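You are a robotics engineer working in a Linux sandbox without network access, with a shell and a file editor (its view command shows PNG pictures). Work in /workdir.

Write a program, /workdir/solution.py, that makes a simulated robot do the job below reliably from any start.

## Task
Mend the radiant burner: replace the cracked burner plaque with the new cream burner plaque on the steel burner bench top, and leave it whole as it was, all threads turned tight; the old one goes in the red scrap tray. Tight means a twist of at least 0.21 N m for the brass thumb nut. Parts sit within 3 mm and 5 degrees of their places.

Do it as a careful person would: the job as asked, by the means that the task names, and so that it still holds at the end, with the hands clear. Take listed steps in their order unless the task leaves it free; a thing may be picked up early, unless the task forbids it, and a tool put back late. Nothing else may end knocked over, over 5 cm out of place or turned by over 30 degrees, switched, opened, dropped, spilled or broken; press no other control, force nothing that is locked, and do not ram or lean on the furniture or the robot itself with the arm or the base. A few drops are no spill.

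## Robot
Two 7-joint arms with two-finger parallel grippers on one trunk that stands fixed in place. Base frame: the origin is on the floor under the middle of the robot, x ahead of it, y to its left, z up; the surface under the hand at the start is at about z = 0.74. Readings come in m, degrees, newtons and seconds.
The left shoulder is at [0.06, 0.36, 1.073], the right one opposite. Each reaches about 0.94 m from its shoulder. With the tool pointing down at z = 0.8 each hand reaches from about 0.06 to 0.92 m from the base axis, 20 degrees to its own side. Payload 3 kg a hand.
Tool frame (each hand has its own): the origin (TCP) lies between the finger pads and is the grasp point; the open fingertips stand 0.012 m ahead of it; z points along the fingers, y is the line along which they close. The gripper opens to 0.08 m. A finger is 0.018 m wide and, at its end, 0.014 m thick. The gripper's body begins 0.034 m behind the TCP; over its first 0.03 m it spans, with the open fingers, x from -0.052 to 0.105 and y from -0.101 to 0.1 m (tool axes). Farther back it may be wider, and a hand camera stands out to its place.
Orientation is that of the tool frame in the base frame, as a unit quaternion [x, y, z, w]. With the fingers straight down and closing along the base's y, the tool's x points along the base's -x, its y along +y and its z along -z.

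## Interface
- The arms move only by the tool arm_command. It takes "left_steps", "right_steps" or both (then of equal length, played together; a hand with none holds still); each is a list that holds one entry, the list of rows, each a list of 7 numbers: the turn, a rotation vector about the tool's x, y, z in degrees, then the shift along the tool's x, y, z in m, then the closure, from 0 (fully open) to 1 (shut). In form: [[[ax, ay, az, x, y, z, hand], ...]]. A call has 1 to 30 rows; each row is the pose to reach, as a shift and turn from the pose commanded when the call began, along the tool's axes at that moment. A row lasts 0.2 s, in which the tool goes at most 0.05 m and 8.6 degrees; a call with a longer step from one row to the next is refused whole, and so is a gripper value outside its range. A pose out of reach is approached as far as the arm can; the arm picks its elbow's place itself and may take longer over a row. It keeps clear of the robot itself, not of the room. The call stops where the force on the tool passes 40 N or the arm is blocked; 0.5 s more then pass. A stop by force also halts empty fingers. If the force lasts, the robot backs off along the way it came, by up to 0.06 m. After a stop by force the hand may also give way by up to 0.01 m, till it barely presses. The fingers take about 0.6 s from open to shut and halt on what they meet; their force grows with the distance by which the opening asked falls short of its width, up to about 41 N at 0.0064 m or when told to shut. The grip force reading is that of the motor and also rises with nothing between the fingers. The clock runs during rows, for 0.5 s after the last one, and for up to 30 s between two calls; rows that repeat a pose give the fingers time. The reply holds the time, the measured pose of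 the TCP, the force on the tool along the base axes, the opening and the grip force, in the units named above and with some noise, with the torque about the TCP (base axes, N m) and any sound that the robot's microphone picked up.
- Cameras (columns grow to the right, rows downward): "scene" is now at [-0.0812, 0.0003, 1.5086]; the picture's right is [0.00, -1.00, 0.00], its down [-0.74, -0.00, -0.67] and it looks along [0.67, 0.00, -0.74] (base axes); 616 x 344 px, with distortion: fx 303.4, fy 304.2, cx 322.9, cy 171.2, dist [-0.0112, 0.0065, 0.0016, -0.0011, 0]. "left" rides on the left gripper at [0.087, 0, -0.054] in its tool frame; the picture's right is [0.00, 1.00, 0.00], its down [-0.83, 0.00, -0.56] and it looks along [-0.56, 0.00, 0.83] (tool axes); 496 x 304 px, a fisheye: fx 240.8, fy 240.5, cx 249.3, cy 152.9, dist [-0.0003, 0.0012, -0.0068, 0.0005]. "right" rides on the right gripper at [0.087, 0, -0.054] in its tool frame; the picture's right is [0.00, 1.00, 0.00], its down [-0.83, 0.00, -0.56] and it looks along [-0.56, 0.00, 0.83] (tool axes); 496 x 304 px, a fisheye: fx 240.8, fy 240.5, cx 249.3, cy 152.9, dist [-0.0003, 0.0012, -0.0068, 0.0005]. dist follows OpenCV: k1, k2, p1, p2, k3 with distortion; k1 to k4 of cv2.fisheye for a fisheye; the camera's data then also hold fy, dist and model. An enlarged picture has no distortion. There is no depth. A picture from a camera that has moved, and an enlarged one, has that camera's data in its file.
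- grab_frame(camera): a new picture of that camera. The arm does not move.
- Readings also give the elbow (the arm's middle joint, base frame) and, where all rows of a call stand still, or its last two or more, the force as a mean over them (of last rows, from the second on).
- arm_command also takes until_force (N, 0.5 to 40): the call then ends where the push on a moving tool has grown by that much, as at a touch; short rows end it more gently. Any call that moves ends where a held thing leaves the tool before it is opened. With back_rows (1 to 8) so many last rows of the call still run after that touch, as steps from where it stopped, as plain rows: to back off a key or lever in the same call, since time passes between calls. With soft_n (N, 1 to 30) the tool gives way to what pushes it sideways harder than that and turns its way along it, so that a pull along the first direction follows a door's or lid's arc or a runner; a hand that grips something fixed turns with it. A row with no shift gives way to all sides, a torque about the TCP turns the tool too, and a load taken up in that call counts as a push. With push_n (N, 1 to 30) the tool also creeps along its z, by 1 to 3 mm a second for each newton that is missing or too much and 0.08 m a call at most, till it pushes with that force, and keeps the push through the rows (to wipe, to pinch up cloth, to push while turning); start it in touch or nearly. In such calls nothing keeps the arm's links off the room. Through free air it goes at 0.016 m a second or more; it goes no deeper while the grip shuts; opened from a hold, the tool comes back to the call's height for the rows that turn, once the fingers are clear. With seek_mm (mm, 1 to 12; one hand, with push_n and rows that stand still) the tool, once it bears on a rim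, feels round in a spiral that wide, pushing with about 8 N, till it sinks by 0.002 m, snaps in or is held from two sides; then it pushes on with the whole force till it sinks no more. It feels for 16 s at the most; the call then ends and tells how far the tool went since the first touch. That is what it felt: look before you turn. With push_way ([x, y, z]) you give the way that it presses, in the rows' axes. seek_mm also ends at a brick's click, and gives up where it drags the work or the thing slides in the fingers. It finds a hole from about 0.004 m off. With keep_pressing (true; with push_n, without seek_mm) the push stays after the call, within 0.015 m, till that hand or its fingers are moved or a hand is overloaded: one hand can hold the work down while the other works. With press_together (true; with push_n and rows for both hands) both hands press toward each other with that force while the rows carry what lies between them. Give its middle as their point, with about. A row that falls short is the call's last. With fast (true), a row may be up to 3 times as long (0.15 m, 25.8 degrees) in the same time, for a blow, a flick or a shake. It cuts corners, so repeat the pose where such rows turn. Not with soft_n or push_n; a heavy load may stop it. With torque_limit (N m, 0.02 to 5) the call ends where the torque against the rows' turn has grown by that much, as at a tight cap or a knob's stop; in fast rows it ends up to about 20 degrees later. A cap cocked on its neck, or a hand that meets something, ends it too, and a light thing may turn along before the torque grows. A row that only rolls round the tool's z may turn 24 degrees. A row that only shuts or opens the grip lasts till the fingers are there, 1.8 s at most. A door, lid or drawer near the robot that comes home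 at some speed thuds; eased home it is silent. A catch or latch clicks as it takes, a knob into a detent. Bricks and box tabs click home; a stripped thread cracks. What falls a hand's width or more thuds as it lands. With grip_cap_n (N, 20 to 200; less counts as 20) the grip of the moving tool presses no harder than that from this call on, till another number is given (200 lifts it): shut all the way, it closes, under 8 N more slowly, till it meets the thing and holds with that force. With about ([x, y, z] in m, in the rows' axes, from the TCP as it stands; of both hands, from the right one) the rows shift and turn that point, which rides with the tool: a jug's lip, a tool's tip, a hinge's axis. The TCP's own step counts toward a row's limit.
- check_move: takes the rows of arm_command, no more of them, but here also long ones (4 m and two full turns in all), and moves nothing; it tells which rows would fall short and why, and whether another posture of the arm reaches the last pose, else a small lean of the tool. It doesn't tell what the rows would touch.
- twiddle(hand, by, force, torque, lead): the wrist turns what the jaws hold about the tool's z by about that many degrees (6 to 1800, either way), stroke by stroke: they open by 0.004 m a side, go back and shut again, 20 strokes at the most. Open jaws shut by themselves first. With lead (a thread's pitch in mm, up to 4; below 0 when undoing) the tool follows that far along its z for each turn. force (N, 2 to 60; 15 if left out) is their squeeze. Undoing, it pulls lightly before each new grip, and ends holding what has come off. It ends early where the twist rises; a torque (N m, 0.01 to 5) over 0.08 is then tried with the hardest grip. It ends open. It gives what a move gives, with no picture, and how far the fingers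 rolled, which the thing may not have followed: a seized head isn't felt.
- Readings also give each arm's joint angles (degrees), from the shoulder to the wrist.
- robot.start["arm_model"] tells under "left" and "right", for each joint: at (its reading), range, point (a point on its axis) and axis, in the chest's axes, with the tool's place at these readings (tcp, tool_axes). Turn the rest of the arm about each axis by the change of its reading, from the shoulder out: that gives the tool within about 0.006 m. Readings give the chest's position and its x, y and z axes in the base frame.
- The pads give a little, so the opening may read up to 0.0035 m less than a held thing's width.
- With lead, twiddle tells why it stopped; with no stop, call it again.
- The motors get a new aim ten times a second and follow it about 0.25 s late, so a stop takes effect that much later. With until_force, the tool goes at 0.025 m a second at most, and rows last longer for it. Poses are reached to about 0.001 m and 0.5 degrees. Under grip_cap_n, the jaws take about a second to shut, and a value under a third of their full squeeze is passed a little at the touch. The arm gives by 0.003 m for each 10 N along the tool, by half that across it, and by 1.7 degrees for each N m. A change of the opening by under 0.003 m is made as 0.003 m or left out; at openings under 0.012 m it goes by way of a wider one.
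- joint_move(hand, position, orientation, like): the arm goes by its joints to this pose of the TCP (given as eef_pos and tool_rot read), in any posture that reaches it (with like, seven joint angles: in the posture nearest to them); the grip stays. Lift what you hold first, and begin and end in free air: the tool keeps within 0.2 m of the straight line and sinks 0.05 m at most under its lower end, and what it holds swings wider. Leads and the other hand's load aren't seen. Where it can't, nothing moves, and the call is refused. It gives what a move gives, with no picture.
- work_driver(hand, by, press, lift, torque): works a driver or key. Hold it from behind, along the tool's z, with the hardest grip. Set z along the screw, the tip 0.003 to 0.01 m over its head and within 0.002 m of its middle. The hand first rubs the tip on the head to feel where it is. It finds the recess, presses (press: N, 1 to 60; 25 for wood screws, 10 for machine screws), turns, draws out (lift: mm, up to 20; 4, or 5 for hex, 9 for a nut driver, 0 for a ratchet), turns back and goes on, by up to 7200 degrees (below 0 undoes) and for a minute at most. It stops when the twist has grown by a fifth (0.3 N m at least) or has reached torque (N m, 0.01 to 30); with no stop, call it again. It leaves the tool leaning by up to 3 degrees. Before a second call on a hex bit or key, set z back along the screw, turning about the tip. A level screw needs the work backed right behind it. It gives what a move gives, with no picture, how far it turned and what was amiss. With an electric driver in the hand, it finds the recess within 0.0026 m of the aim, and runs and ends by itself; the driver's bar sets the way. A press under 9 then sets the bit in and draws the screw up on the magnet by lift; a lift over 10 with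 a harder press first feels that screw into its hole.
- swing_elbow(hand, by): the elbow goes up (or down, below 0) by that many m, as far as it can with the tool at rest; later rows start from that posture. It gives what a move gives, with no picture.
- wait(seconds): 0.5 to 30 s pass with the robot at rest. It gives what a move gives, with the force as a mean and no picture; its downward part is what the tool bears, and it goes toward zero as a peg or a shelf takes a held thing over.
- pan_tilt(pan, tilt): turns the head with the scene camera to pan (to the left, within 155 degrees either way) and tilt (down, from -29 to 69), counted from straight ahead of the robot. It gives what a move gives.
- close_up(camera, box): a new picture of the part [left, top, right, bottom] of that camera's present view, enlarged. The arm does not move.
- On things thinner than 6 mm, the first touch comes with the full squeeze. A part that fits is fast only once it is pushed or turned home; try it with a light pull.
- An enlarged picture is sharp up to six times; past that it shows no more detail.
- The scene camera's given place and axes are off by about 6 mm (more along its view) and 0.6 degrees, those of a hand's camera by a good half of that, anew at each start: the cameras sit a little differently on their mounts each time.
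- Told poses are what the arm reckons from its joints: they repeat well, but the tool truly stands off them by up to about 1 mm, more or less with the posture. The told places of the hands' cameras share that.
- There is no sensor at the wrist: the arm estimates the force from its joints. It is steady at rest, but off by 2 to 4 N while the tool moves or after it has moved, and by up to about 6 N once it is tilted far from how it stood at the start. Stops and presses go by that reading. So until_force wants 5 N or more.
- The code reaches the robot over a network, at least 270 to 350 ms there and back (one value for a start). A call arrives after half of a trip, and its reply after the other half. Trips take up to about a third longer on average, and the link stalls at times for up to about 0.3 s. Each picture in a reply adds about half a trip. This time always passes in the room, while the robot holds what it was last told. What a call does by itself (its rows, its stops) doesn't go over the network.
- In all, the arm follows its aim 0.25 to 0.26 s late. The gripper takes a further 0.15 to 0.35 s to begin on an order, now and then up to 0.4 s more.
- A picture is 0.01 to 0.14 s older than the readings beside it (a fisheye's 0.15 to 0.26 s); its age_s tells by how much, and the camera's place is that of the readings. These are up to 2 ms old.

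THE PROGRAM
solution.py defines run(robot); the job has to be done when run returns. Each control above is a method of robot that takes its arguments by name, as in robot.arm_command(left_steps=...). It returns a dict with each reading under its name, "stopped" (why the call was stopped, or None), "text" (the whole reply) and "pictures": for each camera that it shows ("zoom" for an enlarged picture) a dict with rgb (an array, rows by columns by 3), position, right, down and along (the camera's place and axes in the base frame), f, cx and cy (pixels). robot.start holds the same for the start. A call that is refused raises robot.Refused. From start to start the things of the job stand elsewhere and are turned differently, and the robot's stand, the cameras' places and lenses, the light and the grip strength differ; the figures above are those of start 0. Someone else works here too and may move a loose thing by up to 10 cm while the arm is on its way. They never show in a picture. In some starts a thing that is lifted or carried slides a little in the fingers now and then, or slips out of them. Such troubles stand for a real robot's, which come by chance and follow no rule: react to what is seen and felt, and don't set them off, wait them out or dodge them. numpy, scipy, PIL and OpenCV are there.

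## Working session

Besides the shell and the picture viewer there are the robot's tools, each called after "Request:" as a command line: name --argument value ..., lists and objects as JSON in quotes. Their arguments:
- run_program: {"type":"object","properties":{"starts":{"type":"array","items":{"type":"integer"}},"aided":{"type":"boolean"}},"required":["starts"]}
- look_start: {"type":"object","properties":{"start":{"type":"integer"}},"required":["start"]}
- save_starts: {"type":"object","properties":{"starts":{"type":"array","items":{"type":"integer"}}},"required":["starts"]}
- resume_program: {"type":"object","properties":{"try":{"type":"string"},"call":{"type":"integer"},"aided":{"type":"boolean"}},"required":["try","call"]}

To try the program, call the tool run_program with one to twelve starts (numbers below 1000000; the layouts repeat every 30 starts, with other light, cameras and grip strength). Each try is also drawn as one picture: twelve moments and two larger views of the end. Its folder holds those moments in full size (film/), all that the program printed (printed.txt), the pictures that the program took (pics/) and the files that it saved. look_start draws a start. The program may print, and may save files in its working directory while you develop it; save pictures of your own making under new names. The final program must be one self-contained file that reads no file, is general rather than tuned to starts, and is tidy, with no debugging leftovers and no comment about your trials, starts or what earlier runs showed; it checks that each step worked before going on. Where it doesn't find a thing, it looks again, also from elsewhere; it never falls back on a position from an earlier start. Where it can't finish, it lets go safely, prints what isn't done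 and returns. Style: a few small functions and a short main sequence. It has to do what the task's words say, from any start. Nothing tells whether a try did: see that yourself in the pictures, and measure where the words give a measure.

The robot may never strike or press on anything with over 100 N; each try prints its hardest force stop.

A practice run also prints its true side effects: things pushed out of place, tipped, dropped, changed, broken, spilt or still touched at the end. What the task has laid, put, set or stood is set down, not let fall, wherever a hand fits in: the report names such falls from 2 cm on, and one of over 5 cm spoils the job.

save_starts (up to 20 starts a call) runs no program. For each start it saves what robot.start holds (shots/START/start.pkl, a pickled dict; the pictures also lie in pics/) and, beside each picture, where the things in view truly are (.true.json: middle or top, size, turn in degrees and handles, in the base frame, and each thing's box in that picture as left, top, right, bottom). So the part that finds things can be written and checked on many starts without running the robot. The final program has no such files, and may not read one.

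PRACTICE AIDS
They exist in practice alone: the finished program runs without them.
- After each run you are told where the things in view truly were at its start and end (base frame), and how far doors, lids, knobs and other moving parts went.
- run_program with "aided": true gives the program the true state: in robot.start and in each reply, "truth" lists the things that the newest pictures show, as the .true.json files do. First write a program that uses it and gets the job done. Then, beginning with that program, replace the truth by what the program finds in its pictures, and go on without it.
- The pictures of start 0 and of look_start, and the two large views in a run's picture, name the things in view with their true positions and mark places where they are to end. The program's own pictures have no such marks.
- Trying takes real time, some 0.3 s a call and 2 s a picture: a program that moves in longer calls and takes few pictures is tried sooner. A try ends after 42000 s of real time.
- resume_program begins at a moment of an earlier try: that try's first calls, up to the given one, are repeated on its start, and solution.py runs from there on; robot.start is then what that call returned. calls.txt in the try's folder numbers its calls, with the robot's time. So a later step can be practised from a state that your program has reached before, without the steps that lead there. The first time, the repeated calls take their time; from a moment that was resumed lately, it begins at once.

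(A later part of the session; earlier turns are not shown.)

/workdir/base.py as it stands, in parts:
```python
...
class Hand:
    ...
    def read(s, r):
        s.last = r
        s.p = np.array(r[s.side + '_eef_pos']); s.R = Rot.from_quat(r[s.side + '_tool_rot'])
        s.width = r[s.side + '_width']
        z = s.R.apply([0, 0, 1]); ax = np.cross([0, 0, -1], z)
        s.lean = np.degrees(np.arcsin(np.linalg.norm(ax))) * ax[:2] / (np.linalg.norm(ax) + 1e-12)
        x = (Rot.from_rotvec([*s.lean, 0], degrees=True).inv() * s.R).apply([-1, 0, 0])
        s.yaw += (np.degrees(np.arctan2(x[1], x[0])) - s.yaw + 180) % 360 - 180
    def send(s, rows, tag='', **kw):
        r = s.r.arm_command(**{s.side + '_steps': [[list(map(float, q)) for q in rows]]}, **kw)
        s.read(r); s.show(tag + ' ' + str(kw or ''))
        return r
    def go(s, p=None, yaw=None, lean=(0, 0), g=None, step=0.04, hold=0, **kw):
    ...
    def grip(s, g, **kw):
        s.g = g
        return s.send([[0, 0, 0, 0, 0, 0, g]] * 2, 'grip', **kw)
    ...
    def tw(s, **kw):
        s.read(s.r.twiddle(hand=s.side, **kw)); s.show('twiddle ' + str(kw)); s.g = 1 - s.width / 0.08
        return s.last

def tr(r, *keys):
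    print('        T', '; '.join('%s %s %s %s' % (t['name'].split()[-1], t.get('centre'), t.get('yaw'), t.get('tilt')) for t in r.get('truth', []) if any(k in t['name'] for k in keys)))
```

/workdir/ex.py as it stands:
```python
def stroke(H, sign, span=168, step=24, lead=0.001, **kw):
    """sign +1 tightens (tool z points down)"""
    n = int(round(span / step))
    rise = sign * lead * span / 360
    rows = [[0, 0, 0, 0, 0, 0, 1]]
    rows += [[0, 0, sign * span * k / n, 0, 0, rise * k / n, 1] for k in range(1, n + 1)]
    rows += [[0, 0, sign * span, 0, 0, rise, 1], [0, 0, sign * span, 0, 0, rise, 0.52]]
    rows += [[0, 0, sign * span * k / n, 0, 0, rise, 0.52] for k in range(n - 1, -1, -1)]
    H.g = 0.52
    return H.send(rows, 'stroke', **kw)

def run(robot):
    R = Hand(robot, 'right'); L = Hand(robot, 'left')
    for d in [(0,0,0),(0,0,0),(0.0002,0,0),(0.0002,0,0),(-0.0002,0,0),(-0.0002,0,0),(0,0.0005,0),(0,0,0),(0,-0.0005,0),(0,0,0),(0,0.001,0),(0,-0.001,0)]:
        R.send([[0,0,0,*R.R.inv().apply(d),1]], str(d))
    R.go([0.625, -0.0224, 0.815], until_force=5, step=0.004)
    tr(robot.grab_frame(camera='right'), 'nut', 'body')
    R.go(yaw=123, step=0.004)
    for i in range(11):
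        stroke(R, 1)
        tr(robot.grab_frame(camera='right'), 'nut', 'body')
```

```bash
cd /workdir; cat runs/010_start1/printed.txt | head -20 | cut -c1-150
```

```text
  87.2 r (0, 0, 0)  -> [ 0.6253 -0.0225  0.8438] yaw -45.2 lean [-0.  -0.1] w 0.0270 ff 39 F [2.5, -2.0, -1.2] Tz -0.21 J [30, 36, 0, 102, -1, 42, 76]
  88.2 r (0, 0, 0)  -> [ 0.6253 -0.0225  0.8438] yaw -45.2 lean [-0.  -0.1] w 0.0270 ff 39 F [2.5, -1.9, -1.2] Tz -0.21 J [30, 36, 0, 102, -1, 42, 76]
  89.2 r (0.0002, 0, 0)  -> [ 0.6253 -0.0225  0.8438] yaw -45.2 lean [-0.  -0.1] w 0.0270 ff 39 F [2.5, -1.9, -1.2] Tz -0.20 J [30, 36, 0, 102, -1, 42
  90.3 r (0.0002, 0, 0)  -> [ 0.6253 -0.0226  0.8438] yaw -45.2 lean [-0.  -0.1] w 0.0270 ff 38 F [2.5, -1.9, -1.1] Tz -0.20 J [30, 36, 0, 102, -1, 42
  91.3 r (-0.0002, 0, 0)  -> [ 0.6253 -0.0225  0.8438] yaw -45.2 lean [-0.  -0.1] w 0.0270 ff 39 F [2.5, -2.0, -1.1] Tz -0.21 J [30, 36, 0, 102, -1, 4
  92.3 r (-0.0002, 0, 0)  -> [ 0.6253 -0.0225  0.8438] yaw -45.2 lean [-0.  -0.1] w 0.0270 ff 39 F [2.5, -1.9, -1.2] Tz -0.20 J [30, 36, 0, 102, -1, 4
  93.3 r (0, 0.0005, 0)  -> [ 0.6249 -0.0214  0.8436] yaw -45.2 lean [-0.  -0.1] w 0.0270 ff 39 F [2.6, -1.8, -0.8] Tz -0.16 J [30, 36, 0, 102, -1, 42
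  94.3 r (0, 0, 0)  -> [ 0.6249 -0.0215  0.8436] yaw -45.2 lean [-0.  -0.1] w 0.0270 ff 39 F [2.6, -1.7, -0.8] Tz -0.17 J [30, 36, 0, 102, -1, 42, 76]
  95.3 r (0, -0.0005, 0)  -> [ 0.6251 -0.0229  0.8434] yaw -45.2 lean [-0.  -0.1] w 0.0270 ff 39 F [2.6, -2.2, -0.7] Tz -0.18 J [30, 36, 0, 102, -1, 4
  96.3 r (0, 0, 0)  -> [ 0.6251 -0.0228  0.8435] yaw -45.2 lean [-0.  -0.1] w 0.0270 ff 39 F [2.6, -2.2, -0.7] Tz -0.18 J [30, 36, 0, 102, -1, 42, 76]
  97.5 r (0, 0.001, 0)  -> [ 0.6249 -0.0216  0.8434] yaw -45.2 lean [-0.  -0.1] w 0.0270 ff 39 F [2.2, -1.8, -1.7] Tz -0.12 J [30, 36, 0, 102, -1, 42,
  98.5 r (0, -0.001, 0)  -> [ 0.6251 -0.0228  0.843 ] yaw -45.2 lean [-0.  -0.1] w 0.0270 ff 39 F [2.0, -2.3, -1.9] Tz -0.05 J [30, 36, 0, 102, -1, 42
 100.8 r go [ 0.625  -0.0224  0.815 ] -45 {'until_force': 5} -> [ 0.6252 -0.0225  0.824 ] yaw -45.2 lean [-0.  -0.1] w 0.0270 ff 39 F [1.6, -3.5, -1.6
        | stopped in row 8 (right hand): the force on the tool changed by as much as was asked; the commanded pose now lies on the row's line, as far 
        T nut [0.625, 0.302, 0.811] -90.0 0; nut [0.624, -0.022, 0.817] 110.0 0; body [0.625, 0.176, 0.778] -90.0 0
 106.1 r go [ 0.6252 -0.0225  0.824 ] 123  -> [ 0.6248 -0.0225  0.8244] yaw 107.7 lean [-0.2 -0. ] w 0.0274 ff 39 F [2.0, -0.9, -1.1] Tz -0.39 J [4, 4
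 107.3 r go [ 0.6252 -0.0225  0.824 ] 123  -> [ 0.624  -0.0212  0.8242] yaw 123.8 lean [0.4 0.2] w 0.0267 ff 40 F [-2.8, -3.7, 0.2] Tz -0.17 J [2, 44,
 111.8 r stroke  -> [ 0.6252 -0.0222  0.8229] yaw 123.4 lean [0.3 0.2] w 0.0388 ff 0 F [0.6, -1.8, -1.0] Tz -0.02 J [3, 44, 31, 100, -30, 44, -75]
        T nut [0.625, 0.302, 0.811] -90.0 0; nut [0.624, -0.022, 0.816] -58.0 0; body [0.625, 0.176, 0.778] -90.0 0
 116.9 r stroke  -> [ 0.6249 -0.0217  0.8227] yaw 123.7 lean [ 0.1 -0.1] w 0.0382 ff 0 F [0.9, -3.5, -1.5] Tz -0.11 J [2, 44, 32, 100, -31, 45, -74]
```

```bash
cd /workdir; python3 - <<'E'
s=open('ex.py').read()
s=s[:s.index('def run')]+'''def run(robot):
    R = Hand(robot, 'right'); L = Hand(robot, 'left')
    for i in range(6):
        R.grip(1)
        y0 = R.yaw
        r = R.send([[0,0,8*k,0,0,0.001*8*k/360,1] for k in range(1,22)], 'turn', torque_limit=0.25)
        tr(r, 'nut', 'body', 'frame')
        if r['stopped']: break
        R.grip(0.52)
        R.send([[0,0,-24*k,0,0,0,0.52] for k in range(1,8)], 'back')
    for i in range(24):
        r = R.send([[0,0,3,0,0,0,1]]*3, 'step')
        tr(r, 'nut', 'body', 'frame')
'''
open('ex.py','w').write(s)
E
cat base.py ex.py > solution.py
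```

```text
(no output)
```

Request:
resume_program --try "runs/010_start1" --call 68 --aided true

```text
start 1: the program ran to its end; ended at 216 s after 30 calls; force stops 0; side effects: rb nut1 is still touched; picture: runs/011_start1/film.png
truly, at the start (base frame, m): cream burner plaque middle [0.625, 0.234, 0.789], turned -90.0 degrees; cream burner plaque middle [0.625, 0.14, 0.789], turned -90.0 degrees; cream burner plaque middle [0.36, -0.155, 0.749], turned -104.0 degrees; plaque clamp frame middle [0.625, 0.14, 0.813], turned -90.0 degrees; brass thumb nut middle [0.625, 0.302, 0.811], turned -90.0 degrees; brass thumb nut middle [0.625, -0.022, 0.811], turned -90.0 degrees; cracked burner plaque middle [0.625, 0.046, 0.789], turned -90.0 degrees; red scrap tray top [0.443, 0.126, 0.744], turned 165.0 degrees; radiant burner body middle [0.625, 0.176, 0.778], turned -90.0 degrees; red scrap tray middle [0.443, 0.126, 0.756], turned 165.0 degrees; leaflet middle [0.843, 0.133, 0.873], turned -92.0 degrees
truly, at the end (base frame, m): cream burner plaque middle [0.625, 0.234, 0.789], turned -90.0 degrees; cream burner plaque middle [0.625, 0.14, 0.789], turned -90.0 degrees; cream burner plaque middle [0.36, -0.155, 0.749], turned -104.0 degrees; plaque clamp frame middle [0.625, 0.14, 0.813], turned -90.0 degrees; brass thumb nut middle [0.625, 0.302, 0.811], turned -90.0 degrees; brass thumb nut middle [0.625, -0.022, 0.811], turned 126.0 degrees; cracked burner plaque middle [0.625, 0.046, 0.789], turned -90.0 degrees; red scrap tray top [0.443, 0.126, 0.744], turned 165.0 degrees; radiant burner body middle [0.625, 0.176, 0.778], turned -90.0 degrees; red scrap tray middle [0.443, 0.126, 0.756], turned 165.0 degrees; leaflet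 middle [0.843, 0.133, 0.873], turned -92.0 degrees
, 0.813] -90.0 0; nut [0.625, 0.302, 0.811] -90.0 0; nut [0.625, -0.022, 0.811] 149.0 0; body [0.625, 0.176, 0.778] -90.0 0
 205.5 r step  -> [ 0.6259 -0.0218  0.817 ] yaw 18.1 lean [0.1 0.2] w 0.0270 ff 39 F [0.6, -3.9, -1.3] Tz 0.00 J [20, 40, 12, 101, -12, 40, 20]
        T frame [0.625, 0.14, 0.813] -90.0 0; nut [0.625, 0.302, 0.811] -90.0 0; nut [0.625, -0.022, 0.811] 146.0 0; body [0.625, 0.176, 0.778] -90.0 0
 206.9 r step  -> [ 0.6259 -0.0218  0.817 ] yaw 15.1 lean [-0.   0.1] w 0.0270 ff 39 F [0.1, -3.3, -1.3] Tz -0.05 J [21, 40, 11, 101, -11, 40, 23]
        T frame [0.625, 0.14, 0.813] -90.0 0; nut [0.625, 0.302, 0.811] -90.0 0; nut [0.625, -0.022, 0.811] 143.0 0; body [0.625, 0.176, 0.778] -90.0 0
 208.3 r step  -> [ 0.6259 -0.0218  0.817 ] yaw 11.9 lean [-0.   0.1] w 0.0270 ff 39 F [-1.1, -3.1, -1.7] Tz -0.09 J [21, 40, 11, 101, -10, 40, 25]
        T frame [0.625, 0.14, 0.813] -90.0 0; nut [0.625, 0.302, 0.811] -90.0 0; nut [0.625, -0.022, 0.811] 140.0 0; body [0.625, 0.176, 0.778] -90.0 0
 209.8 r step  -> [ 0.6259 -0.0218  0.817 ] yaw 8.9 lean [-0.   0.1] w 0.0269 ff 40 F [0.0, -1.7, -1.4] Tz -0.05 J [22, 40, 10, 101, -10, 40, 28]
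        T frame [0.625, 0.14, 0.813] -90.0 0; nut [0.625, 0.302, 0.811] -90.0 0; nut [0.625, -0.022, 0.811] 137.0 0; body [0.625, 0.176, 0.778] -90.0 0
 211.2 r step  -> [ 0.6259 -0.0218  0.817 ] yaw 6.0 lean [-0.   0.1] w 0.0269 ff 39 F [-0.7, -1.7, -1.7] Tz -0.07 J [22, 39, 9, 101, -9, 40, 31]
        T frame [0.625, 0.14, 0.813] -90.0 0; nut [0.625, 0.302, 0.811] -90.0 0; nut [0.625, -0.022, 0.811] 134.0 0; body [0.625, 0.176, 0.778] -90.0 0
 212.6 r step  -> [ 0.6258 -0.0218  0.817 ] yaw 3.0 lean [-0.   0.1] w 0.0269 ff 39 F [-0.6, -1.2, -1.6] Tz -0.23 J [23, 39, 9, 101, -9, 40, 33]
        T frame [0.625, 0.14, 0.813] -90.0 0; nut [0.625, 0.302, 0.811] -90.0 0; nut [0.625, -0.022, 0.811] 132.0 0; body [0.625, 0.176, 0.778] -90.0 0
 214.0 r step  -> [ 0.6258 -0.0218  0.8169] yaw 0.0 lean [0.  0.1] w 0.0269 ff 39 F [-1.7, 0.2, -1.5] Tz -0.06 J [23, 39, 8, 101, -8, 40, 36]
        T frame [0.625, 0.14, 0.813] -90.0 0; nut [0.625, 0.302, 0.811] -90.0 0; nut [0.625, -0.022, 0.811] 129.0 0; body [0.625, 0.176, 0.778] -90.0 0
 215.4 r step  -> [ 0.6258 -0.0218  0.817 ] yaw -3.4 lean [0.  0.1] w 0.0269 ff 39 F [-0.5, 0.2, -2.3] Tz -0.09 J [24, 39, 8, 101, -7, 40, 39]
        T frame [0.625, 0.14, 0.813] -90.0 0; nut [0.625, 0.302, 0.811] -90.0 0; nut [0.625, -0.022, 0.811] 126.0 0; body [0.625, 0.176, 0.778] -90.0 0
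```

```bash
cd /workdir; cat runs/011_start1/printed.txt | sed -e 's/J \[.*//' -e 's/nut \[0.625, 0.302, 0.811\] -90.0 0; //' | cut -c1-190
```

```text
 167.3 r grip  -> [ 0.6253 -0.0221  0.8179] yaw 123.0 lean [0. 0.] w 0.0270 ff 39 F [0.2, -3.2, 0.6] Tz -0.07 
 172.3 r turn {'torque_limit': 0.25} -> [ 0.6252 -0.022   0.8174] yaw -44.9 lean [ 0.1 -0. ] w 0.0270 ff 39 F [0.1, -0.8, -1.2] Tz -0.20 
        T frame [0.625, 0.14, 0.813] -90.0 0; nut [0.625, -0.022, 0.811] -110.0 0; body [0.625, 0.176, 0.778] -90.0 0
 173.9 r grip  -> [ 0.6252 -0.022   0.8175] yaw -44.9 lean [ 0.1 -0. ] w 0.0381 ff 0 F [0.4, -1.7, -1.2] Tz -0.23 
 176.2 r back  -> [ 0.6252 -0.0212  0.8172] yaw 123.7 lean [0. 0.] w 0.0381 ff 0 F [0.9, 0.5, 0.2] Tz -0.25 
 177.8 r grip  -> [ 0.6256 -0.0217  0.8173] yaw 123.3 lean [0. 0.] w 0.0270 ff 39 F [-0.3, -0.3, 0.9] Tz -0.21 
 181.4 r turn {'torque_limit': 0.25} -> [ 0.6258 -0.0217  0.8171] yaw 68.8 lean [0.  0.2] w 0.0270 ff 39 F [0.5, -2.3, -0.1] Tz -0.11 
        | stopped in row 8 (right hand): the torque grew by the amount asked; the commanded pose is now the measured one
        T frame [0.625, 0.14, 0.813] -90.0 0; nut [0.625, -0.022, 0.811] -164.0 0; body [0.625, 0.176, 0.778] -90.0 0
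 182.8 r step  -> [ 0.6258 -0.0217  0.8171] yaw 66.0 lean [0.1 0.1] w 0.0270 ff 39 F [0.6, -1.7, -1.0] Tz -0.04 
        T frame [0.625, 0.14, 0.813] -90.0 0; nut [0.625, -0.022, 0.811] -167.0 0; body [0.625, 0.176, 0.778] -90.0 0
 184.2 r step  -> [ 0.6258 -0.0217  0.8171] yaw 62.8 lean [0.1 0.1] w 0.0270 ff 39 F [-0.7, -2.6, 0.5] Tz -0.01 
        T frame [0.625, 0.14, 0.813] -90.0 0; nut [0.625, -0.022, 0.811] -170.0 0; body [0.625, 0.176, 0.778] -90.0 0
 185.6 r step  -> [ 0.6258 -0.0217  0.8171] yaw 60.0 lean [0.  0.2] w 0.0270 ff 39 F [1.0, -2.6, -1.2] Tz -0.02 
        T frame [0.625, 0.14, 0.813] -90.0 0; nut [0.625, -0.022, 0.811] -173.0 0; body [0.625, 0.176, 0.778] -90.0 0
 187.0 r step  -> [ 0.6258 -0.0217  0.8171] yaw 56.9 lean [0.  0.2] w 0.0270 ff 39 F [1.3, -1.2, -2.3] Tz -0.10 
        T frame [0.625, 0.14, 0.813] -90.0 0; nut [0.625, -0.022, 0.811] -176.0 0; body [0.625, 0.176, 0.778] -90.0 0
 188.4 r step  -> [ 0.6258 -0.0217  0.8171] yaw 53.9 lean [0.2 0.2] w 0.0270 ff 40 F [-1.1, -2.5, -1.1] Tz -0.18 
        T frame [0.625, 0.14, 0.813] -90.0 0; nut [0.625, -0.022, 0.811] -179.0 0; body [0.625, 0.176, 0.778] -90.0 0
 189.9 r step  -> [ 0.6258 -0.0217  0.8171] yaw 50.9 lean [0.2 0.2] w 0.0270 ff 40 F [0.6, -3.9, -1.6] Tz -0.04 
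        T frame [0.625, 0.14, 0.813] -90.0 0; nut [0.625, -0.022, 0.811] 178.0 0; body [0.625, 0.176, 0.778] -90.0 0
 191.3 r step  -> [ 0.6258 -0.0217  0.8171] yaw 47.9 lean [0.2 0.2] w 0.0270 ff 39 F [2.7, -4.4, -1.8] Tz -0.06 
        T frame [0.625, 0.14, 0.813] -90.0 0; nut [0.625, -0.022, 0.811] 175.0 0; body [0.625, 0.176, 0.778] -90.0 0
 192.7 r step  -> [ 0.6258 -0.0217  0.8171] yaw 44.8 lean [0.1 0.1] w 0.0270 ff 39 F [1.0, -3.2, -1.3] Tz -0.04 
        T frame [0.625, 0.14, 0.813] -90.0 0; nut [0.625, -0.022, 0.811] 172.0 0; body [0.625, 0.176, 0.778] -90.0 0
 194.1 r step  -> [ 0.6258 -0.0217  0.8171] yaw 41.7 lean [0.2 0.2] w 0.0270 ff 39 F [0.7, -2.0, -0.5] Tz -0.02 
        T frame [0.625, 0.14, 0.813] -90.0 0; nut [0.625, -0.022, 0.811] 169.0 0; body [0.625, 0.176, 0.778] -90.0 0
 195.5 r step  -> [ 0.6258 -0.0217  0.8171] yaw 38.8 lean [0.2 0.1] w 0.0270 ff 39 F [3.2, -1.1, -0.7] Tz -0.01 
        T frame [0.625, 0.14, 0.813] -90.0 0; nut [0.625, -0.022, 0.811] 166.0 0; body [0.625, 0.176, 0.778] -90.0 0
 196.9 r step  -> [ 0.6259 -0.0217  0.8171] yaw 35.7 lean [0.3 0.1] w 0.0270 ff 39 F [1.6, -1.3, -1.3] Tz -0.07 
        T frame [0.625, 0.14, 0.813] -90.0 0; nut [0.625, -0.022, 0.811] 163.0 0; body [0.625, 0.176, 0.778] -90.0 0
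 198.4 r step  -> [ 0.6259 -0.0217  0.817 ] yaw 32.8 lean [0.3 0.1] w 0.0270 ff 39 F [1.4, -1.7, -1.6] Tz -0.06 
        T frame [0.625, 0.14, 0.813] -90.0 0; nut [0.625, -0.022, 0.811] 160.0 0; body [0.625, 0.176, 0.778] -90.0 0
 199.8 r step  -> [ 0.6259 -0.0217  0.817 ] yaw 29.8 lean [0.1 0.1] w 0.0270 ff 39 F [0.7, -3.1, -2.2] Tz -0.10 
        T frame [0.625, 0.14, 0.813] -90.0 0; nut [0.625, -0.022, 0.811] 157.0 0; body [0.625, 0.176, 0.778] -90.0 0
 201.2 r step  -> [ 0.6259 -0.0217  0.817 ] yaw 26.8 lean [-0.1  0.2] w 0.0270 ff 39 F [2.5, -3.3, -1.3] Tz -0.14 
        T frame [0.625, 0.14, 0.813] -90.0 0; nut [0.625, -0.022, 0.811] 154.0 0; body [0.625, 0.176, 0.778] -90.0 0
 202.6 r step  -> [ 0.6259 -0.0218  0.817 ] yaw 24.0 lean [-0.   0.2] w 0.0270 ff 39 F [2.1, -2.4, 0.3] Tz -0.06 
        T frame [0.625, 0.14, 0.813] -90.0 0; nut [0.625, -0.022, 0.811] 152.0 0; body [0.625, 0.176, 0.778] -90.0 0
 204.1 r step  -> [ 0.6259 -0.0218  0.817 ] yaw 21.1 lean [0.1 0.2] w 0.0270 ff 39 F [1.2, -2.8, -1.2] Tz -0.06 
        T frame [0.625, 0.14, 0.813] -90.0 0; nut [0.625, -0.022, 0.811] 149.0 0; body [0.625, 0.176, 0.778] -90.0 0
 205.5 r step  -> [ 0.6259 -0.0218  0.817 ] yaw 18.1 lean [0.1 0.2] w 0.0270 ff 39 F [0.6, -3.9, -1.3] Tz 0.00 
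        T frame [0.625, 0.14, 0.813] -90.0 0; nut [0.625, -0.022, 0.811] 146.0 0; body [0.625, 0.176, 0.778] -90.0 0
 206.9 r step  -> [ 0.6259 -0.0218  0.817 ] yaw 15.1 lean [-0.   0.1] w 0.0270 ff 39 F [0.1, -3.3, -1.3] Tz -0.05 
        T frame [0.625, 0.14, 0.813] -90.0 0; nut [0.625, -0.022, 0.811] 143.0 0; body [0.625, 0.176, 0.778] -90.0 0
 208.3 r step  -> [ 0.6259 -0.0218  0.817 ] yaw 11.9 lean [-0.   0.1] w 0.0270 ff 39 F [-1.1, -3.1, -1.7] Tz -0.09 
        T frame [0.625, 0.14, 0.813] -90.0 0; nut [0.625, -0.022, 0.811] 140.0 0; body [0.625, 0.176, 0.778] -90.0 0
 209.8 r step  -> [ 0.6259 -0.0218  0.817 ] yaw 8.9 lean [-0.   0.1] w 0.0269 ff 40 F [0.0, -1.7, -1.4] Tz -0.05 
        T frame [0.625, 0.14, 0.813] -90.0 0; nut [0.625, -0.022, 0.811] 137.0 0; body [0.625, 0.176, 0.778] -90.0 0
 211.2 r step  -> [ 0.6259 -0.0218  0.817 ] yaw 6.0 lean [-0.   0.1] w 0.0269 ff 39 F [-0.7, -1.7, -1.7] Tz -0.07 
        T frame [0.625, 0.14, 0.813] -90.0 0; nut [0.625, -0.022, 0.811] 134.0 0; body [0.625, 0.176, 0.778] -90.0 0
 212.6 r step  -> [ 0.6258 -0.0218  0.817 ] yaw 3.0 lean [-0.   0.1] w 0.0269 ff 39 F [-0.6, -1.2, -1.6] Tz -0.23 
        T frame [0.625, 0.14, 0.813] -90.0 0; nut [0.625, -0.022, 0.811] 132.0 0; body [0.625, 0.176, 0.778] -90.0 0
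 214.0 r step  -> [ 0.6258 -0.0218  0.8169] yaw 0.0 lean [0.  0.1] w 0.0269 ff 39 F [-1.7, 0.2, -1.5] Tz -0.06 
        T frame [0.625, 0.14, 0.813] -90.0 0; nut [0.625, -0.022, 0.811] 129.0 0; body [0.625, 0.176, 0.778] -90.0 0
 215.4 r step  -> [ 0.6258 -0.0218  0.817 ] yaw -3.4 lean [0.  0.1] w 0.0269 ff 39 F [-0.5, 0.2, -2.3] Tz -0.09 
        T frame [0.625, 0.14, 0.813] -90.0 0; nut [0.625, -0.022, 0.811] 126.0 0; body [0.625, 0.176, 0.778] -90.0 0
```

```bash
cd /workdir; python3 - <<'E'
s=open('ex.py').read()
s=s[:s.index('def run')]+'''def run(robot):
    R = Hand(robot, 'right'); L = Hand(robot, 'left')
    R.show = lambda tag='': None
    for j in range(3):
        R.grip(0.52)
        R.send([[0,0,(R.yaw-130)*k/9,0,0,0,0.52] for k in range(1,10)], 'back')
        R.grip(1)
        for i in range(16):
            r = R.send([[0,0,5,0,0,0,1],[0,0,10,0,0,0,1]], 'step')
            n = [t for t in r['truth'] if 'nut' in t['name'] and t['centre'][1] < 0.1]
            print(round(R.yaw,1), r['right_wrist_torque'][2], n and (n[0]['yaw'], n[0]['centre']), [l for l in r['text'].split('\\n') if not l.startswith(('chest', 'head', 'left', 'right', 'clock'))])
'''
open('ex.py','w').write(s)
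E
cat base.py ex.py > solution.py; tail -1 runs/011_start1/calls.txt
```

```text
98 215.4 s arm_command
```

Request:
resume_program --try "runs/011_start1" --call 98 --aided true

```text
start 1: the program ran to its end; ended at 293 s after 57 calls; force stops 0; side effects: rb nut1 is still touched; picture: runs/012_start1/film.png
truly, at the start (base frame, m): cream burner plaque middle [0.625, 0.234, 0.789], turned -90.0 degrees; cream burner plaque middle [0.625, 0.14, 0.789], turned -90.0 degrees; cream burner plaque middle [0.36, -0.155, 0.749], turned -104.0 degrees; plaque clamp frame middle [0.625, 0.14, 0.813], turned -90.0 degrees; brass thumb nut middle [0.625, 0.302, 0.811], turned -90.0 degrees; brass thumb nut middle [0.625, -0.022, 0.811], turned -90.0 degrees; cracked burner plaque middle [0.625, 0.046, 0.789], turned -90.0 degrees; red scrap tray top [0.443, 0.126, 0.744], turned 165.0 degrees; radiant burner body middle [0.625, 0.176, 0.778], turned -90.0 degrees; red scrap tray middle [0.443, 0.126, 0.756], turned 165.0 degrees; leaflet middle [0.843, 0.133, 0.873], turned -92.0 degrees
truly, at the end (base frame, m): cream burner plaque middle [0.625, 0.234, 0.789], turned -90.0 degrees; cream burner plaque middle [0.625, 0.14, 0.789], turned -90.0 degrees; cream burner plaque middle [0.36, -0.155, 0.749], turned -104.0 degrees; plaque clamp frame middle [0.625, 0.14, 0.813], turned -90.0 degrees; brass thumb nut middle [0.625, 0.302, 0.811], turned -90.0 degrees; brass thumb nut middle [0.625, -0.022, 0.811], turned 2.0 degrees; cracked burner plaque middle [0.625, 0.046, 0.789], turned -90.0 degrees; red scrap tray top [0.443, 0.126, 0.744], turned 165.0 degrees; radiant burner body middle [0.625, 0.176, 0.778], turned -90.0 degrees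; red scrap tray middle [0.443, 0.126, 0.756], turned 165.0 degrees; leaflet middle [0.843, 0.133, 0.873], turned -92.0 degrees
120.7 -0.11 (116.0, [0.625, -0.022, 0.811]) []
110.2 -0.1 (106.0, [0.625, -0.022, 0.811]) []
100.4 -0.1 (96.0, [0.625, -0.022, 0.811]) []
90.4 -0.09 (86.0, [0.625, -0.022, 0.811]) []
80.6 0.17 (77.0, [0.625, -0.022, 0.811]) []
70.5 0.02 (67.0, [0.625, -0.022, 0.811]) []
60.8 -0.15 (57.0, [0.625, -0.022, 0.811]) []
50.5 -0.08 (47.0, [0.625, -0.022, 0.811]) []
40.7 0.1 (37.0, [0.625, -0.022, 0.811]) []
31.0 0.25 (29.0, [0.625, -0.022, 0.811]) []
20.4 -0.03 (28.0, [0.625, -0.022, 0.811]) []
11.0 0.15 (26.0, [0.625, -0.022, 0.811]) []
1.0 0.28 (18.0, [0.625, -0.022, 0.811]) []
-8.9 0.14 (9.0, [0.625, -0.022, 0.811]) []
-19.3 0.02 (9.0, [0.625, -0.022, 0.811]) []
-29.7 -0.06 (8.0, [0.625, -0.022, 0.811]) []
120.4 -0.07 (8.0, [0.625, -0.022, 0.811]) []
110.9 0.21 (8.0, [0.625, -0.022, 0.811]) []
100.7 0.17 (8.0, [0.625, -0.022, 0.811]) []
90.2 -0.04 (8.0, [0.625, -0.022, 0.811]) []
81.1 0.34 (7.0, [0.625, -0.022, 0.811]) []
70.8 0.16 (7.0, [0.625, -0.022, 0.811]) []
60.5 0.19 (7.0, [0.625, -0.022, 0.811]) []
51.0 0.34 (7.0, [0.625, -0.022, 0.811]) []
40.7 0.29 (6.0, [0.625, -0.022, 0.811]) []
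30.3 -0.05 (6.0, [0.625, -0.022, 0.811]) []
20.6 0.13 (6.0, [0.625, -0.022, 0.811]) []
10.4 0.11 (6.0, [0.625, -0.022, 0.811]) []
0.3 0.13 (5.0, [0.625, -0.022, 0.811]) []
-9.5 0.23 (5.0, [0.625, -0.022, 0.811]) []
-19.3 0.19 (5.0, [0.625, -0.022, 0.811]) []
-29.5 0.04 (5.0, [0.625, -0.022, 0.811]) []
120.2 0.04 (5.0, [0.625, -0.022, 0.811]) []
110.4 0.03 (5.0, [0.625, -0.022, 0.811]) []
100.7 -0.05 (4.0, [0.625, -0.022, 0.811]) []
90.2 -0.06 (4.0, [0.625, -0.022, 0.811]) []
80.0 -0.37 (4.0, [0.625, -0.022, 0.811]) []
70.6 0.35 (4.0, [0.625, -0.022, 0.811]) []
60.3 0.07 (3.0, [0.625, -0.022, 0.811]) []
50.2 0.06 (3.0, [0.625, -0.022, 0.811]) []
40.5 0.23 (3.0, [0.625, -0.022, 0.811]) []
30.0 -0.33 (3.0, [0.625, -0.022, 0.811]) []
19.8 -0.28 (3.0, [0.625, -0.022, 0.811]) []
10.7 0.33 (3.0, [0.625, -0.022, 0.811]) []
0.1 0.1 (2.0, [0.625, -0.022, 0.811]) []
-10.1 -0.2 (2.0, [0.625, -0.022, 0.811]) []
-19.3 0.26 (2.0, [0.625, -0.022, 0.811]) []
-29.5 0.14 (2.0, [0.625, -0.022, 0.811]) []
```

```bash
cd /workdir; head -20 runs/012_start1/printed.txt
```

```text
120.7 -0.11 (116.0, [0.625, -0.022, 0.811]) []
110.2 -0.1 (106.0, [0.625, -0.022, 0.811]) []
100.4 -0.1 (96.0, [0.625, -0.022, 0.811]) []
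90.4 -0.09 (86.0, [0.625, -0.022, 0.811]) []
80.6 0.17 (77.0, [0.625, -0.022, 0.811]) []
70.5 0.02 (67.0, [0.625, -0.022, 0.811]) []
60.8 -0.15 (57.0, [0.625, -0.022, 0.811]) []
50.5 -0.08 (47.0, [0.625, -0.022, 0.811]) []
40.7 0.1 (37.0, [0.625, -0.022, 0.811]) []
31.0 0.25 (29.0, [0.625, -0.022, 0.811]) []
20.4 -0.03 (28.0, [0.625, -0.022, 0.811]) []
11.0 0.15 (26.0, [0.625, -0.022, 0.811]) []
1.0 0.28 (18.0, [0.625, -0.022, 0.811]) []
-8.9 0.14 (9.0, [0.625, -0.022, 0.811]) []
-19.3 0.02 (9.0, [0.625, -0.022, 0.811]) []
-29.7 -0.06 (8.0, [0.625, -0.022, 0.811]) []
120.4 -0.07 (8.0, [0.625, -0.022, 0.811]) []
110.9 0.21 (8.0, [0.625, -0.022, 0.811]) []
100.7 0.17 (8.0, [0.625, -0.022, 0.811]) []
90.2 -0.04 (8.0, [0.625, -0.022, 0.811]) []
```

```bash
cd /workdir; python3 - <<'E'
s=open('ex.py').read()
s=s[:s.index('def run')]+'''def run(robot):
    R = Hand(robot, 'right'); L = Hand(robot, 'left')
    R.grip(0.52)
    R.go(yaw=60)
    for by, tq in [(90, 0.15), (90, 0.15), (90, 0.21), (90, 0.25), (90, 0.3), (90, 0.4), (90, 0.6), (90, 1.0)]:
        r = R.tw(by=by, torque=tq, lead=1.0, force=30)
        tr(r, 'nut')
'''
open('ex.py','w').write(s)
E
cat base.py ex.py > solution.py
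```

```text
(no output)
```

Request:
resume_program --try "runs/011_start1" --call 98 --aided true

```text
start 1: the program ran to its end; ended at 336 s after 10 calls; force stops 0; side effects: none; picture: runs/013_start1/film.png
truly, at the start (base frame, m): cream burner plaque middle [0.625, 0.234, 0.789], turned -90.0 degrees; cream burner plaque middle [0.625, 0.14, 0.789], turned -90.0 degrees; cream burner plaque middle [0.36, -0.155, 0.749], turned -104.0 degrees; plaque clamp frame middle [0.625, 0.14, 0.813], turned -90.0 degrees; brass thumb nut middle [0.625, 0.302, 0.811], turned -90.0 degrees; brass thumb nut middle [0.625, -0.022, 0.811], turned -90.0 degrees; cracked burner plaque middle [0.625, 0.046, 0.789], turned -90.0 degrees; red scrap tray top [0.443, 0.126, 0.744], turned 165.0 degrees; radiant burner body middle [0.625, 0.176, 0.778], turned -90.0 degrees; red scrap tray middle [0.443, 0.126, 0.756], turned 165.0 degrees; leaflet middle [0.843, 0.133, 0.873], turned -92.0 degrees
truly, at the end (base frame, m): cream burner plaque middle [0.625, 0.234, 0.789], turned -90.0 degrees; cream burner plaque middle [0.625, 0.14, 0.789], turned -90.0 degrees; cream burner plaque middle [0.36, -0.155, 0.749], turned -104.0 degrees; plaque clamp frame middle [0.625, 0.14, 0.813], turned -90.0 degrees; brass thumb nut middle [0.625, 0.302, 0.811], turned -90.0 degrees; brass thumb nut middle [0.625, -0.022, 0.811], turned 18.0 degrees; cracked burner plaque middle [0.625, 0.046, 0.789], turned -90.0 degrees; red scrap tray top [0.443, 0.126, 0.744], turned 165.0 degrees; radiant burner body middle [0.625, 0.176, 0.778], turned -90.0 degrees; red scrap tray middle [0.443, 0.126, 0.756], turned 165.0 degrees; leaflet middle [0.843, 0.133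, 0.873], turned -92.0 degrees
36 J [25, 39, 7, 102, -7, 40, 38]
        | fingers rolled: 2.0
        | strokes: 2
        | stopped: the twist at the wrist rose to the torque asked for
        T nut [0.625, 0.302, 0.811] -90.0 0; nut [0.625, -0.022, 0.811] 70.0 0
 265.6 r twiddle {'by': 90, 'torque': 0.21, 'lead': 1.0, 'force': 30} -> [ 0.6255 -0.022   0.8168] yaw -13.2 lean [-0.  -0.2] w 0.0418 ff 0 F [0.1, 0.5, -3.5] Tz -0.07 J [27, 39, 4, 102, -5, 39, 47]
        | fingers rolled: 37.0
        | strokes: 2
        | stopped: the twist at the wrist rose to the torque asked for
        T nut [0.625, 0.302, 0.811] -90.0 0; nut [0.625, -0.022, 0.811] 31.0 0
 278.1 r twiddle {'by': 90, 'torque': 0.25, 'lead': 1.0, 'force': 30} -> [ 0.6254 -0.022   0.8168] yaw -13.7 lean [-0.  -0.3] w 0.0418 ff 0 F [1.3, 0.5, -2.2] Tz -0.09 J [27, 39, 4, 102, -5, 39, 47]
        | fingers rolled: 0.0
        | strokes: 2
        | stopped: the twist at the wrist rose to the torque asked for
        T nut [0.625, 0.302, 0.811] -90.0 0; nut [0.625, -0.022, 0.811] 31.0 0
 290.8 r twiddle {'by': 90, 'torque': 0.3, 'lead': 1.0, 'force': 30} -> [ 0.6253 -0.022   0.8169] yaw -17.1 lean [-0.1 -0.3] w 0.0418 ff 0 F [-0.1, -1.9, -0.2] Tz -0.08 J [28, 39, 4, 102, -4, 39, 50]
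        | fingers rolled: 1.0
        | strokes: 2
        | stopped: the twist at the wrist rose to the torque asked for
        T nut [0.625, 0.302, 0.811] -90.0 0; nut [0.625, -0.022, 0.811] 28.0 0
 303.9 r twiddle {'by': 90, 'torque': 0.4, 'lead': 1.0, 'force': 30} -> [ 0.6249 -0.0218  0.8169] yaw -23.5 lean [-0.  -0.2] w 0.0418 ff 0 F [0.0, -1.2, -1.6] Tz -0.17 J [29, 39, 2, 102, -3, 39, 56]
        | fingers rolled: 1.0
        | strokes: 2
        | stopped: the twist at the wrist rose to the torque asked for
        T nut [0.625, 0.302, 0.811] -90.0 0; nut [0.625, -0.022, 0.811] 21.0 0
 320.7 r twiddle {'by': 90, 'torque': 0.6, 'lead': 1.0, 'force': 30} -> [ 0.6251 -0.0217  0.8174] yaw -53.2 lean [-0.4 -0.3] w 0.0418 ff 0 F [1.0, -0.6, -2.1] Tz -0.16 J [35, 39, -4, 102, 3, 40, 82]
        | fingers rolled: 90.0
        | strokes: 2
        T nut [0.625, 0.302, 0.811] -90.0 0; nut [0.625, -0.022, 0.811] 19.0 0
 335.9 r twiddle {'by': 90, 'torque': 1.0, 'lead': 1.0, 'force': 30} -> [ 0.6252 -0.022   0.8177] yaw -82.5 lean [-0.5 -0.2] w 0.0420 ff 0 F [-0.7, -3.2, -1.1] Tz -0.14 J [40, 39, -10, 102, 9, 40, 108]
        | fingers rolled: 90.0
        | strokes: 2
        T nut [0.625, 0.302, 0.811] -90.0 0; nut [0.625, -0.022, 0.811] 18.0 0
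```

```bash
cd /workdir; head -24 runs/013_start1/printed.txt
```

```text
 217.1 r grip  -> [ 0.6256 -0.022   0.8171] yaw -3.4 lean [0.  0.1] w 0.0388 ff 0 F [-1.3, -1.5, -2.4] Tz -0.15 J [24, 39, 8, 101, -7, 40, 39]
 219.6 r go [ 0.6256 -0.022   0.8171] 60  -> [ 0.6257 -0.0222  0.817 ] yaw 60.3 lean [ 0.  -0.3] w 0.0388 ff 0 F [0.9, -4.0, -2.0] Tz -0.10 J [13, 41, 19, 101, -19, 41, -18]
 237.5 r twiddle {'by': 90, 'torque': 0.15, 'lead': 1.0, 'force': 30} -> [ 0.6257 -0.0219  0.817 ] yaw 6.9 lean [ 0.  -0.2] w 0.0428 ff 0 F [2.3, -2.8, -0.2] Tz -0.11 J [23, 39, 9, 102, -9, 40, 30]
        | fingers rolled: 48.0
        | strokes: 2
        | stopped: the twist at the wrist rose to the torque asked for
        T nut [0.625, 0.302, 0.811] -90.0 0; nut [0.625, -0.022, 0.811] 81.0 0
 250.7 r twiddle {'by': 90, 'torque': 0.15, 'lead': 1.0, 'force': 30} -> [ 0.6257 -0.022   0.8168] yaw -3.4 lean [-0.  -0.2] w 0.0417 ff 0 F [-0.1, -2.0, -1.5] Tz -0.36 J [25, 39, 7, 102, -7, 40, 38]
        | fingers rolled: 2.0
        | strokes: 2
        | stopped: the twist at the wrist rose to the torque asked for
        T nut [0.625, 0.302, 0.811] -90.0 0; nut [0.625, -0.022, 0.811] 70.0 0
 265.6 r twiddle {'by': 90, 'torque': 0.21, 'lead': 1.0, 'force': 30} -> [ 0.6255 -0.022   0.8168] yaw -13.2 lean [-0.  -0.2] w 0.0418 ff 0 F [0.1, 0.5, -3.5] Tz -0.07 J [27, 39, 4, 102, -5, 39, 47]
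        | fingers rolled: 37.0
        | strokes: 2
        | stopped: the twist at the wrist rose to the torque asked for
        T nut [0.625, 0.302, 0.811] -90.0 0; nut [0.625, -0.022, 0.811] 31.0 0
 278.1 r twiddle {'by': 90, 'torque': 0.25, 'lead': 1.0, 'force': 30} -> [ 0.6254 -0.022   0.8168] yaw -13.7 lean [-0.  -0.3] w 0.0418 ff 0 F [1.3, 0.5, -2.2] Tz -0.09 J [27, 39, 4, 102, -5, 39, 47]
        | fingers rolled: 0.0
        | strokes: 2
        | stopped: the twist at the wrist rose to the torque asked for
        T nut [0.625, 0.302, 0.811] -90.0 0; nut [0.625, -0.022, 0.811] 31.0 0
 290.8 r twiddle {'by': 90, 'torque': 0.3, 'lead': 1.0, 'force': 30} -> [ 0.6253 -0.022   0.8169] yaw -17.1 lean [-0.1 -0.3] w 0.0418 ff 0 F [-0.1, -1.9, -0.2] Tz -0.08 J [28, 39, 4, 102, -4, 39, 50]
        | fingers rolled: 1.0
```

```bash
cd /workdir; cat > o1.py <<'E'
import pickle,numpy as np,cv2
ims=[]
for s in range(30):
    p=pickle.load(open(f'shots/{s}/start.pkl','rb'))['pictures']['scene']
    xs=np.arange(1.2,0.1,-0.005); ys=np.arange(0.8,-0.8,-0.005)
    X,Y=np.meshgrid(xs,ys,indexing='ij'); P=np.stack([X,Y,X*0+0.74],-1)-p['position']
    z=P@p['along']; u=P@p['right']/z*p['f']+p['cx']; v=P@p['down']/z*p['fy']+p['cy']
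    o=cv2.remap(p['rgb'],u.astype('f4'),v.astype('f4'),cv2.INTER_LINEAR)[...,::-1].copy()
    for x in (0.3,0.5): cv2.line(o,(0,int((1.2-x)/0.005)),(320,int((1.2-x)/0.005)),(0,255,0),1)
    for y in (-0.5,0.5): cv2.line(o,(int((0.8-y)/0.005),0),(int((0.8-y)/0.005),220),(0,255,0),1)
    cv2.putText(o,str(s),(3,14),0,0.5,(0,255,255),2)
    ims.append(o)
cv2.imwrite('/tmp/m.png',np.vstack([np.hstack(ims[i*5:i*5+5]) for i in range(6)]))
E
python3 o1.py
```

```text
(no output)
```

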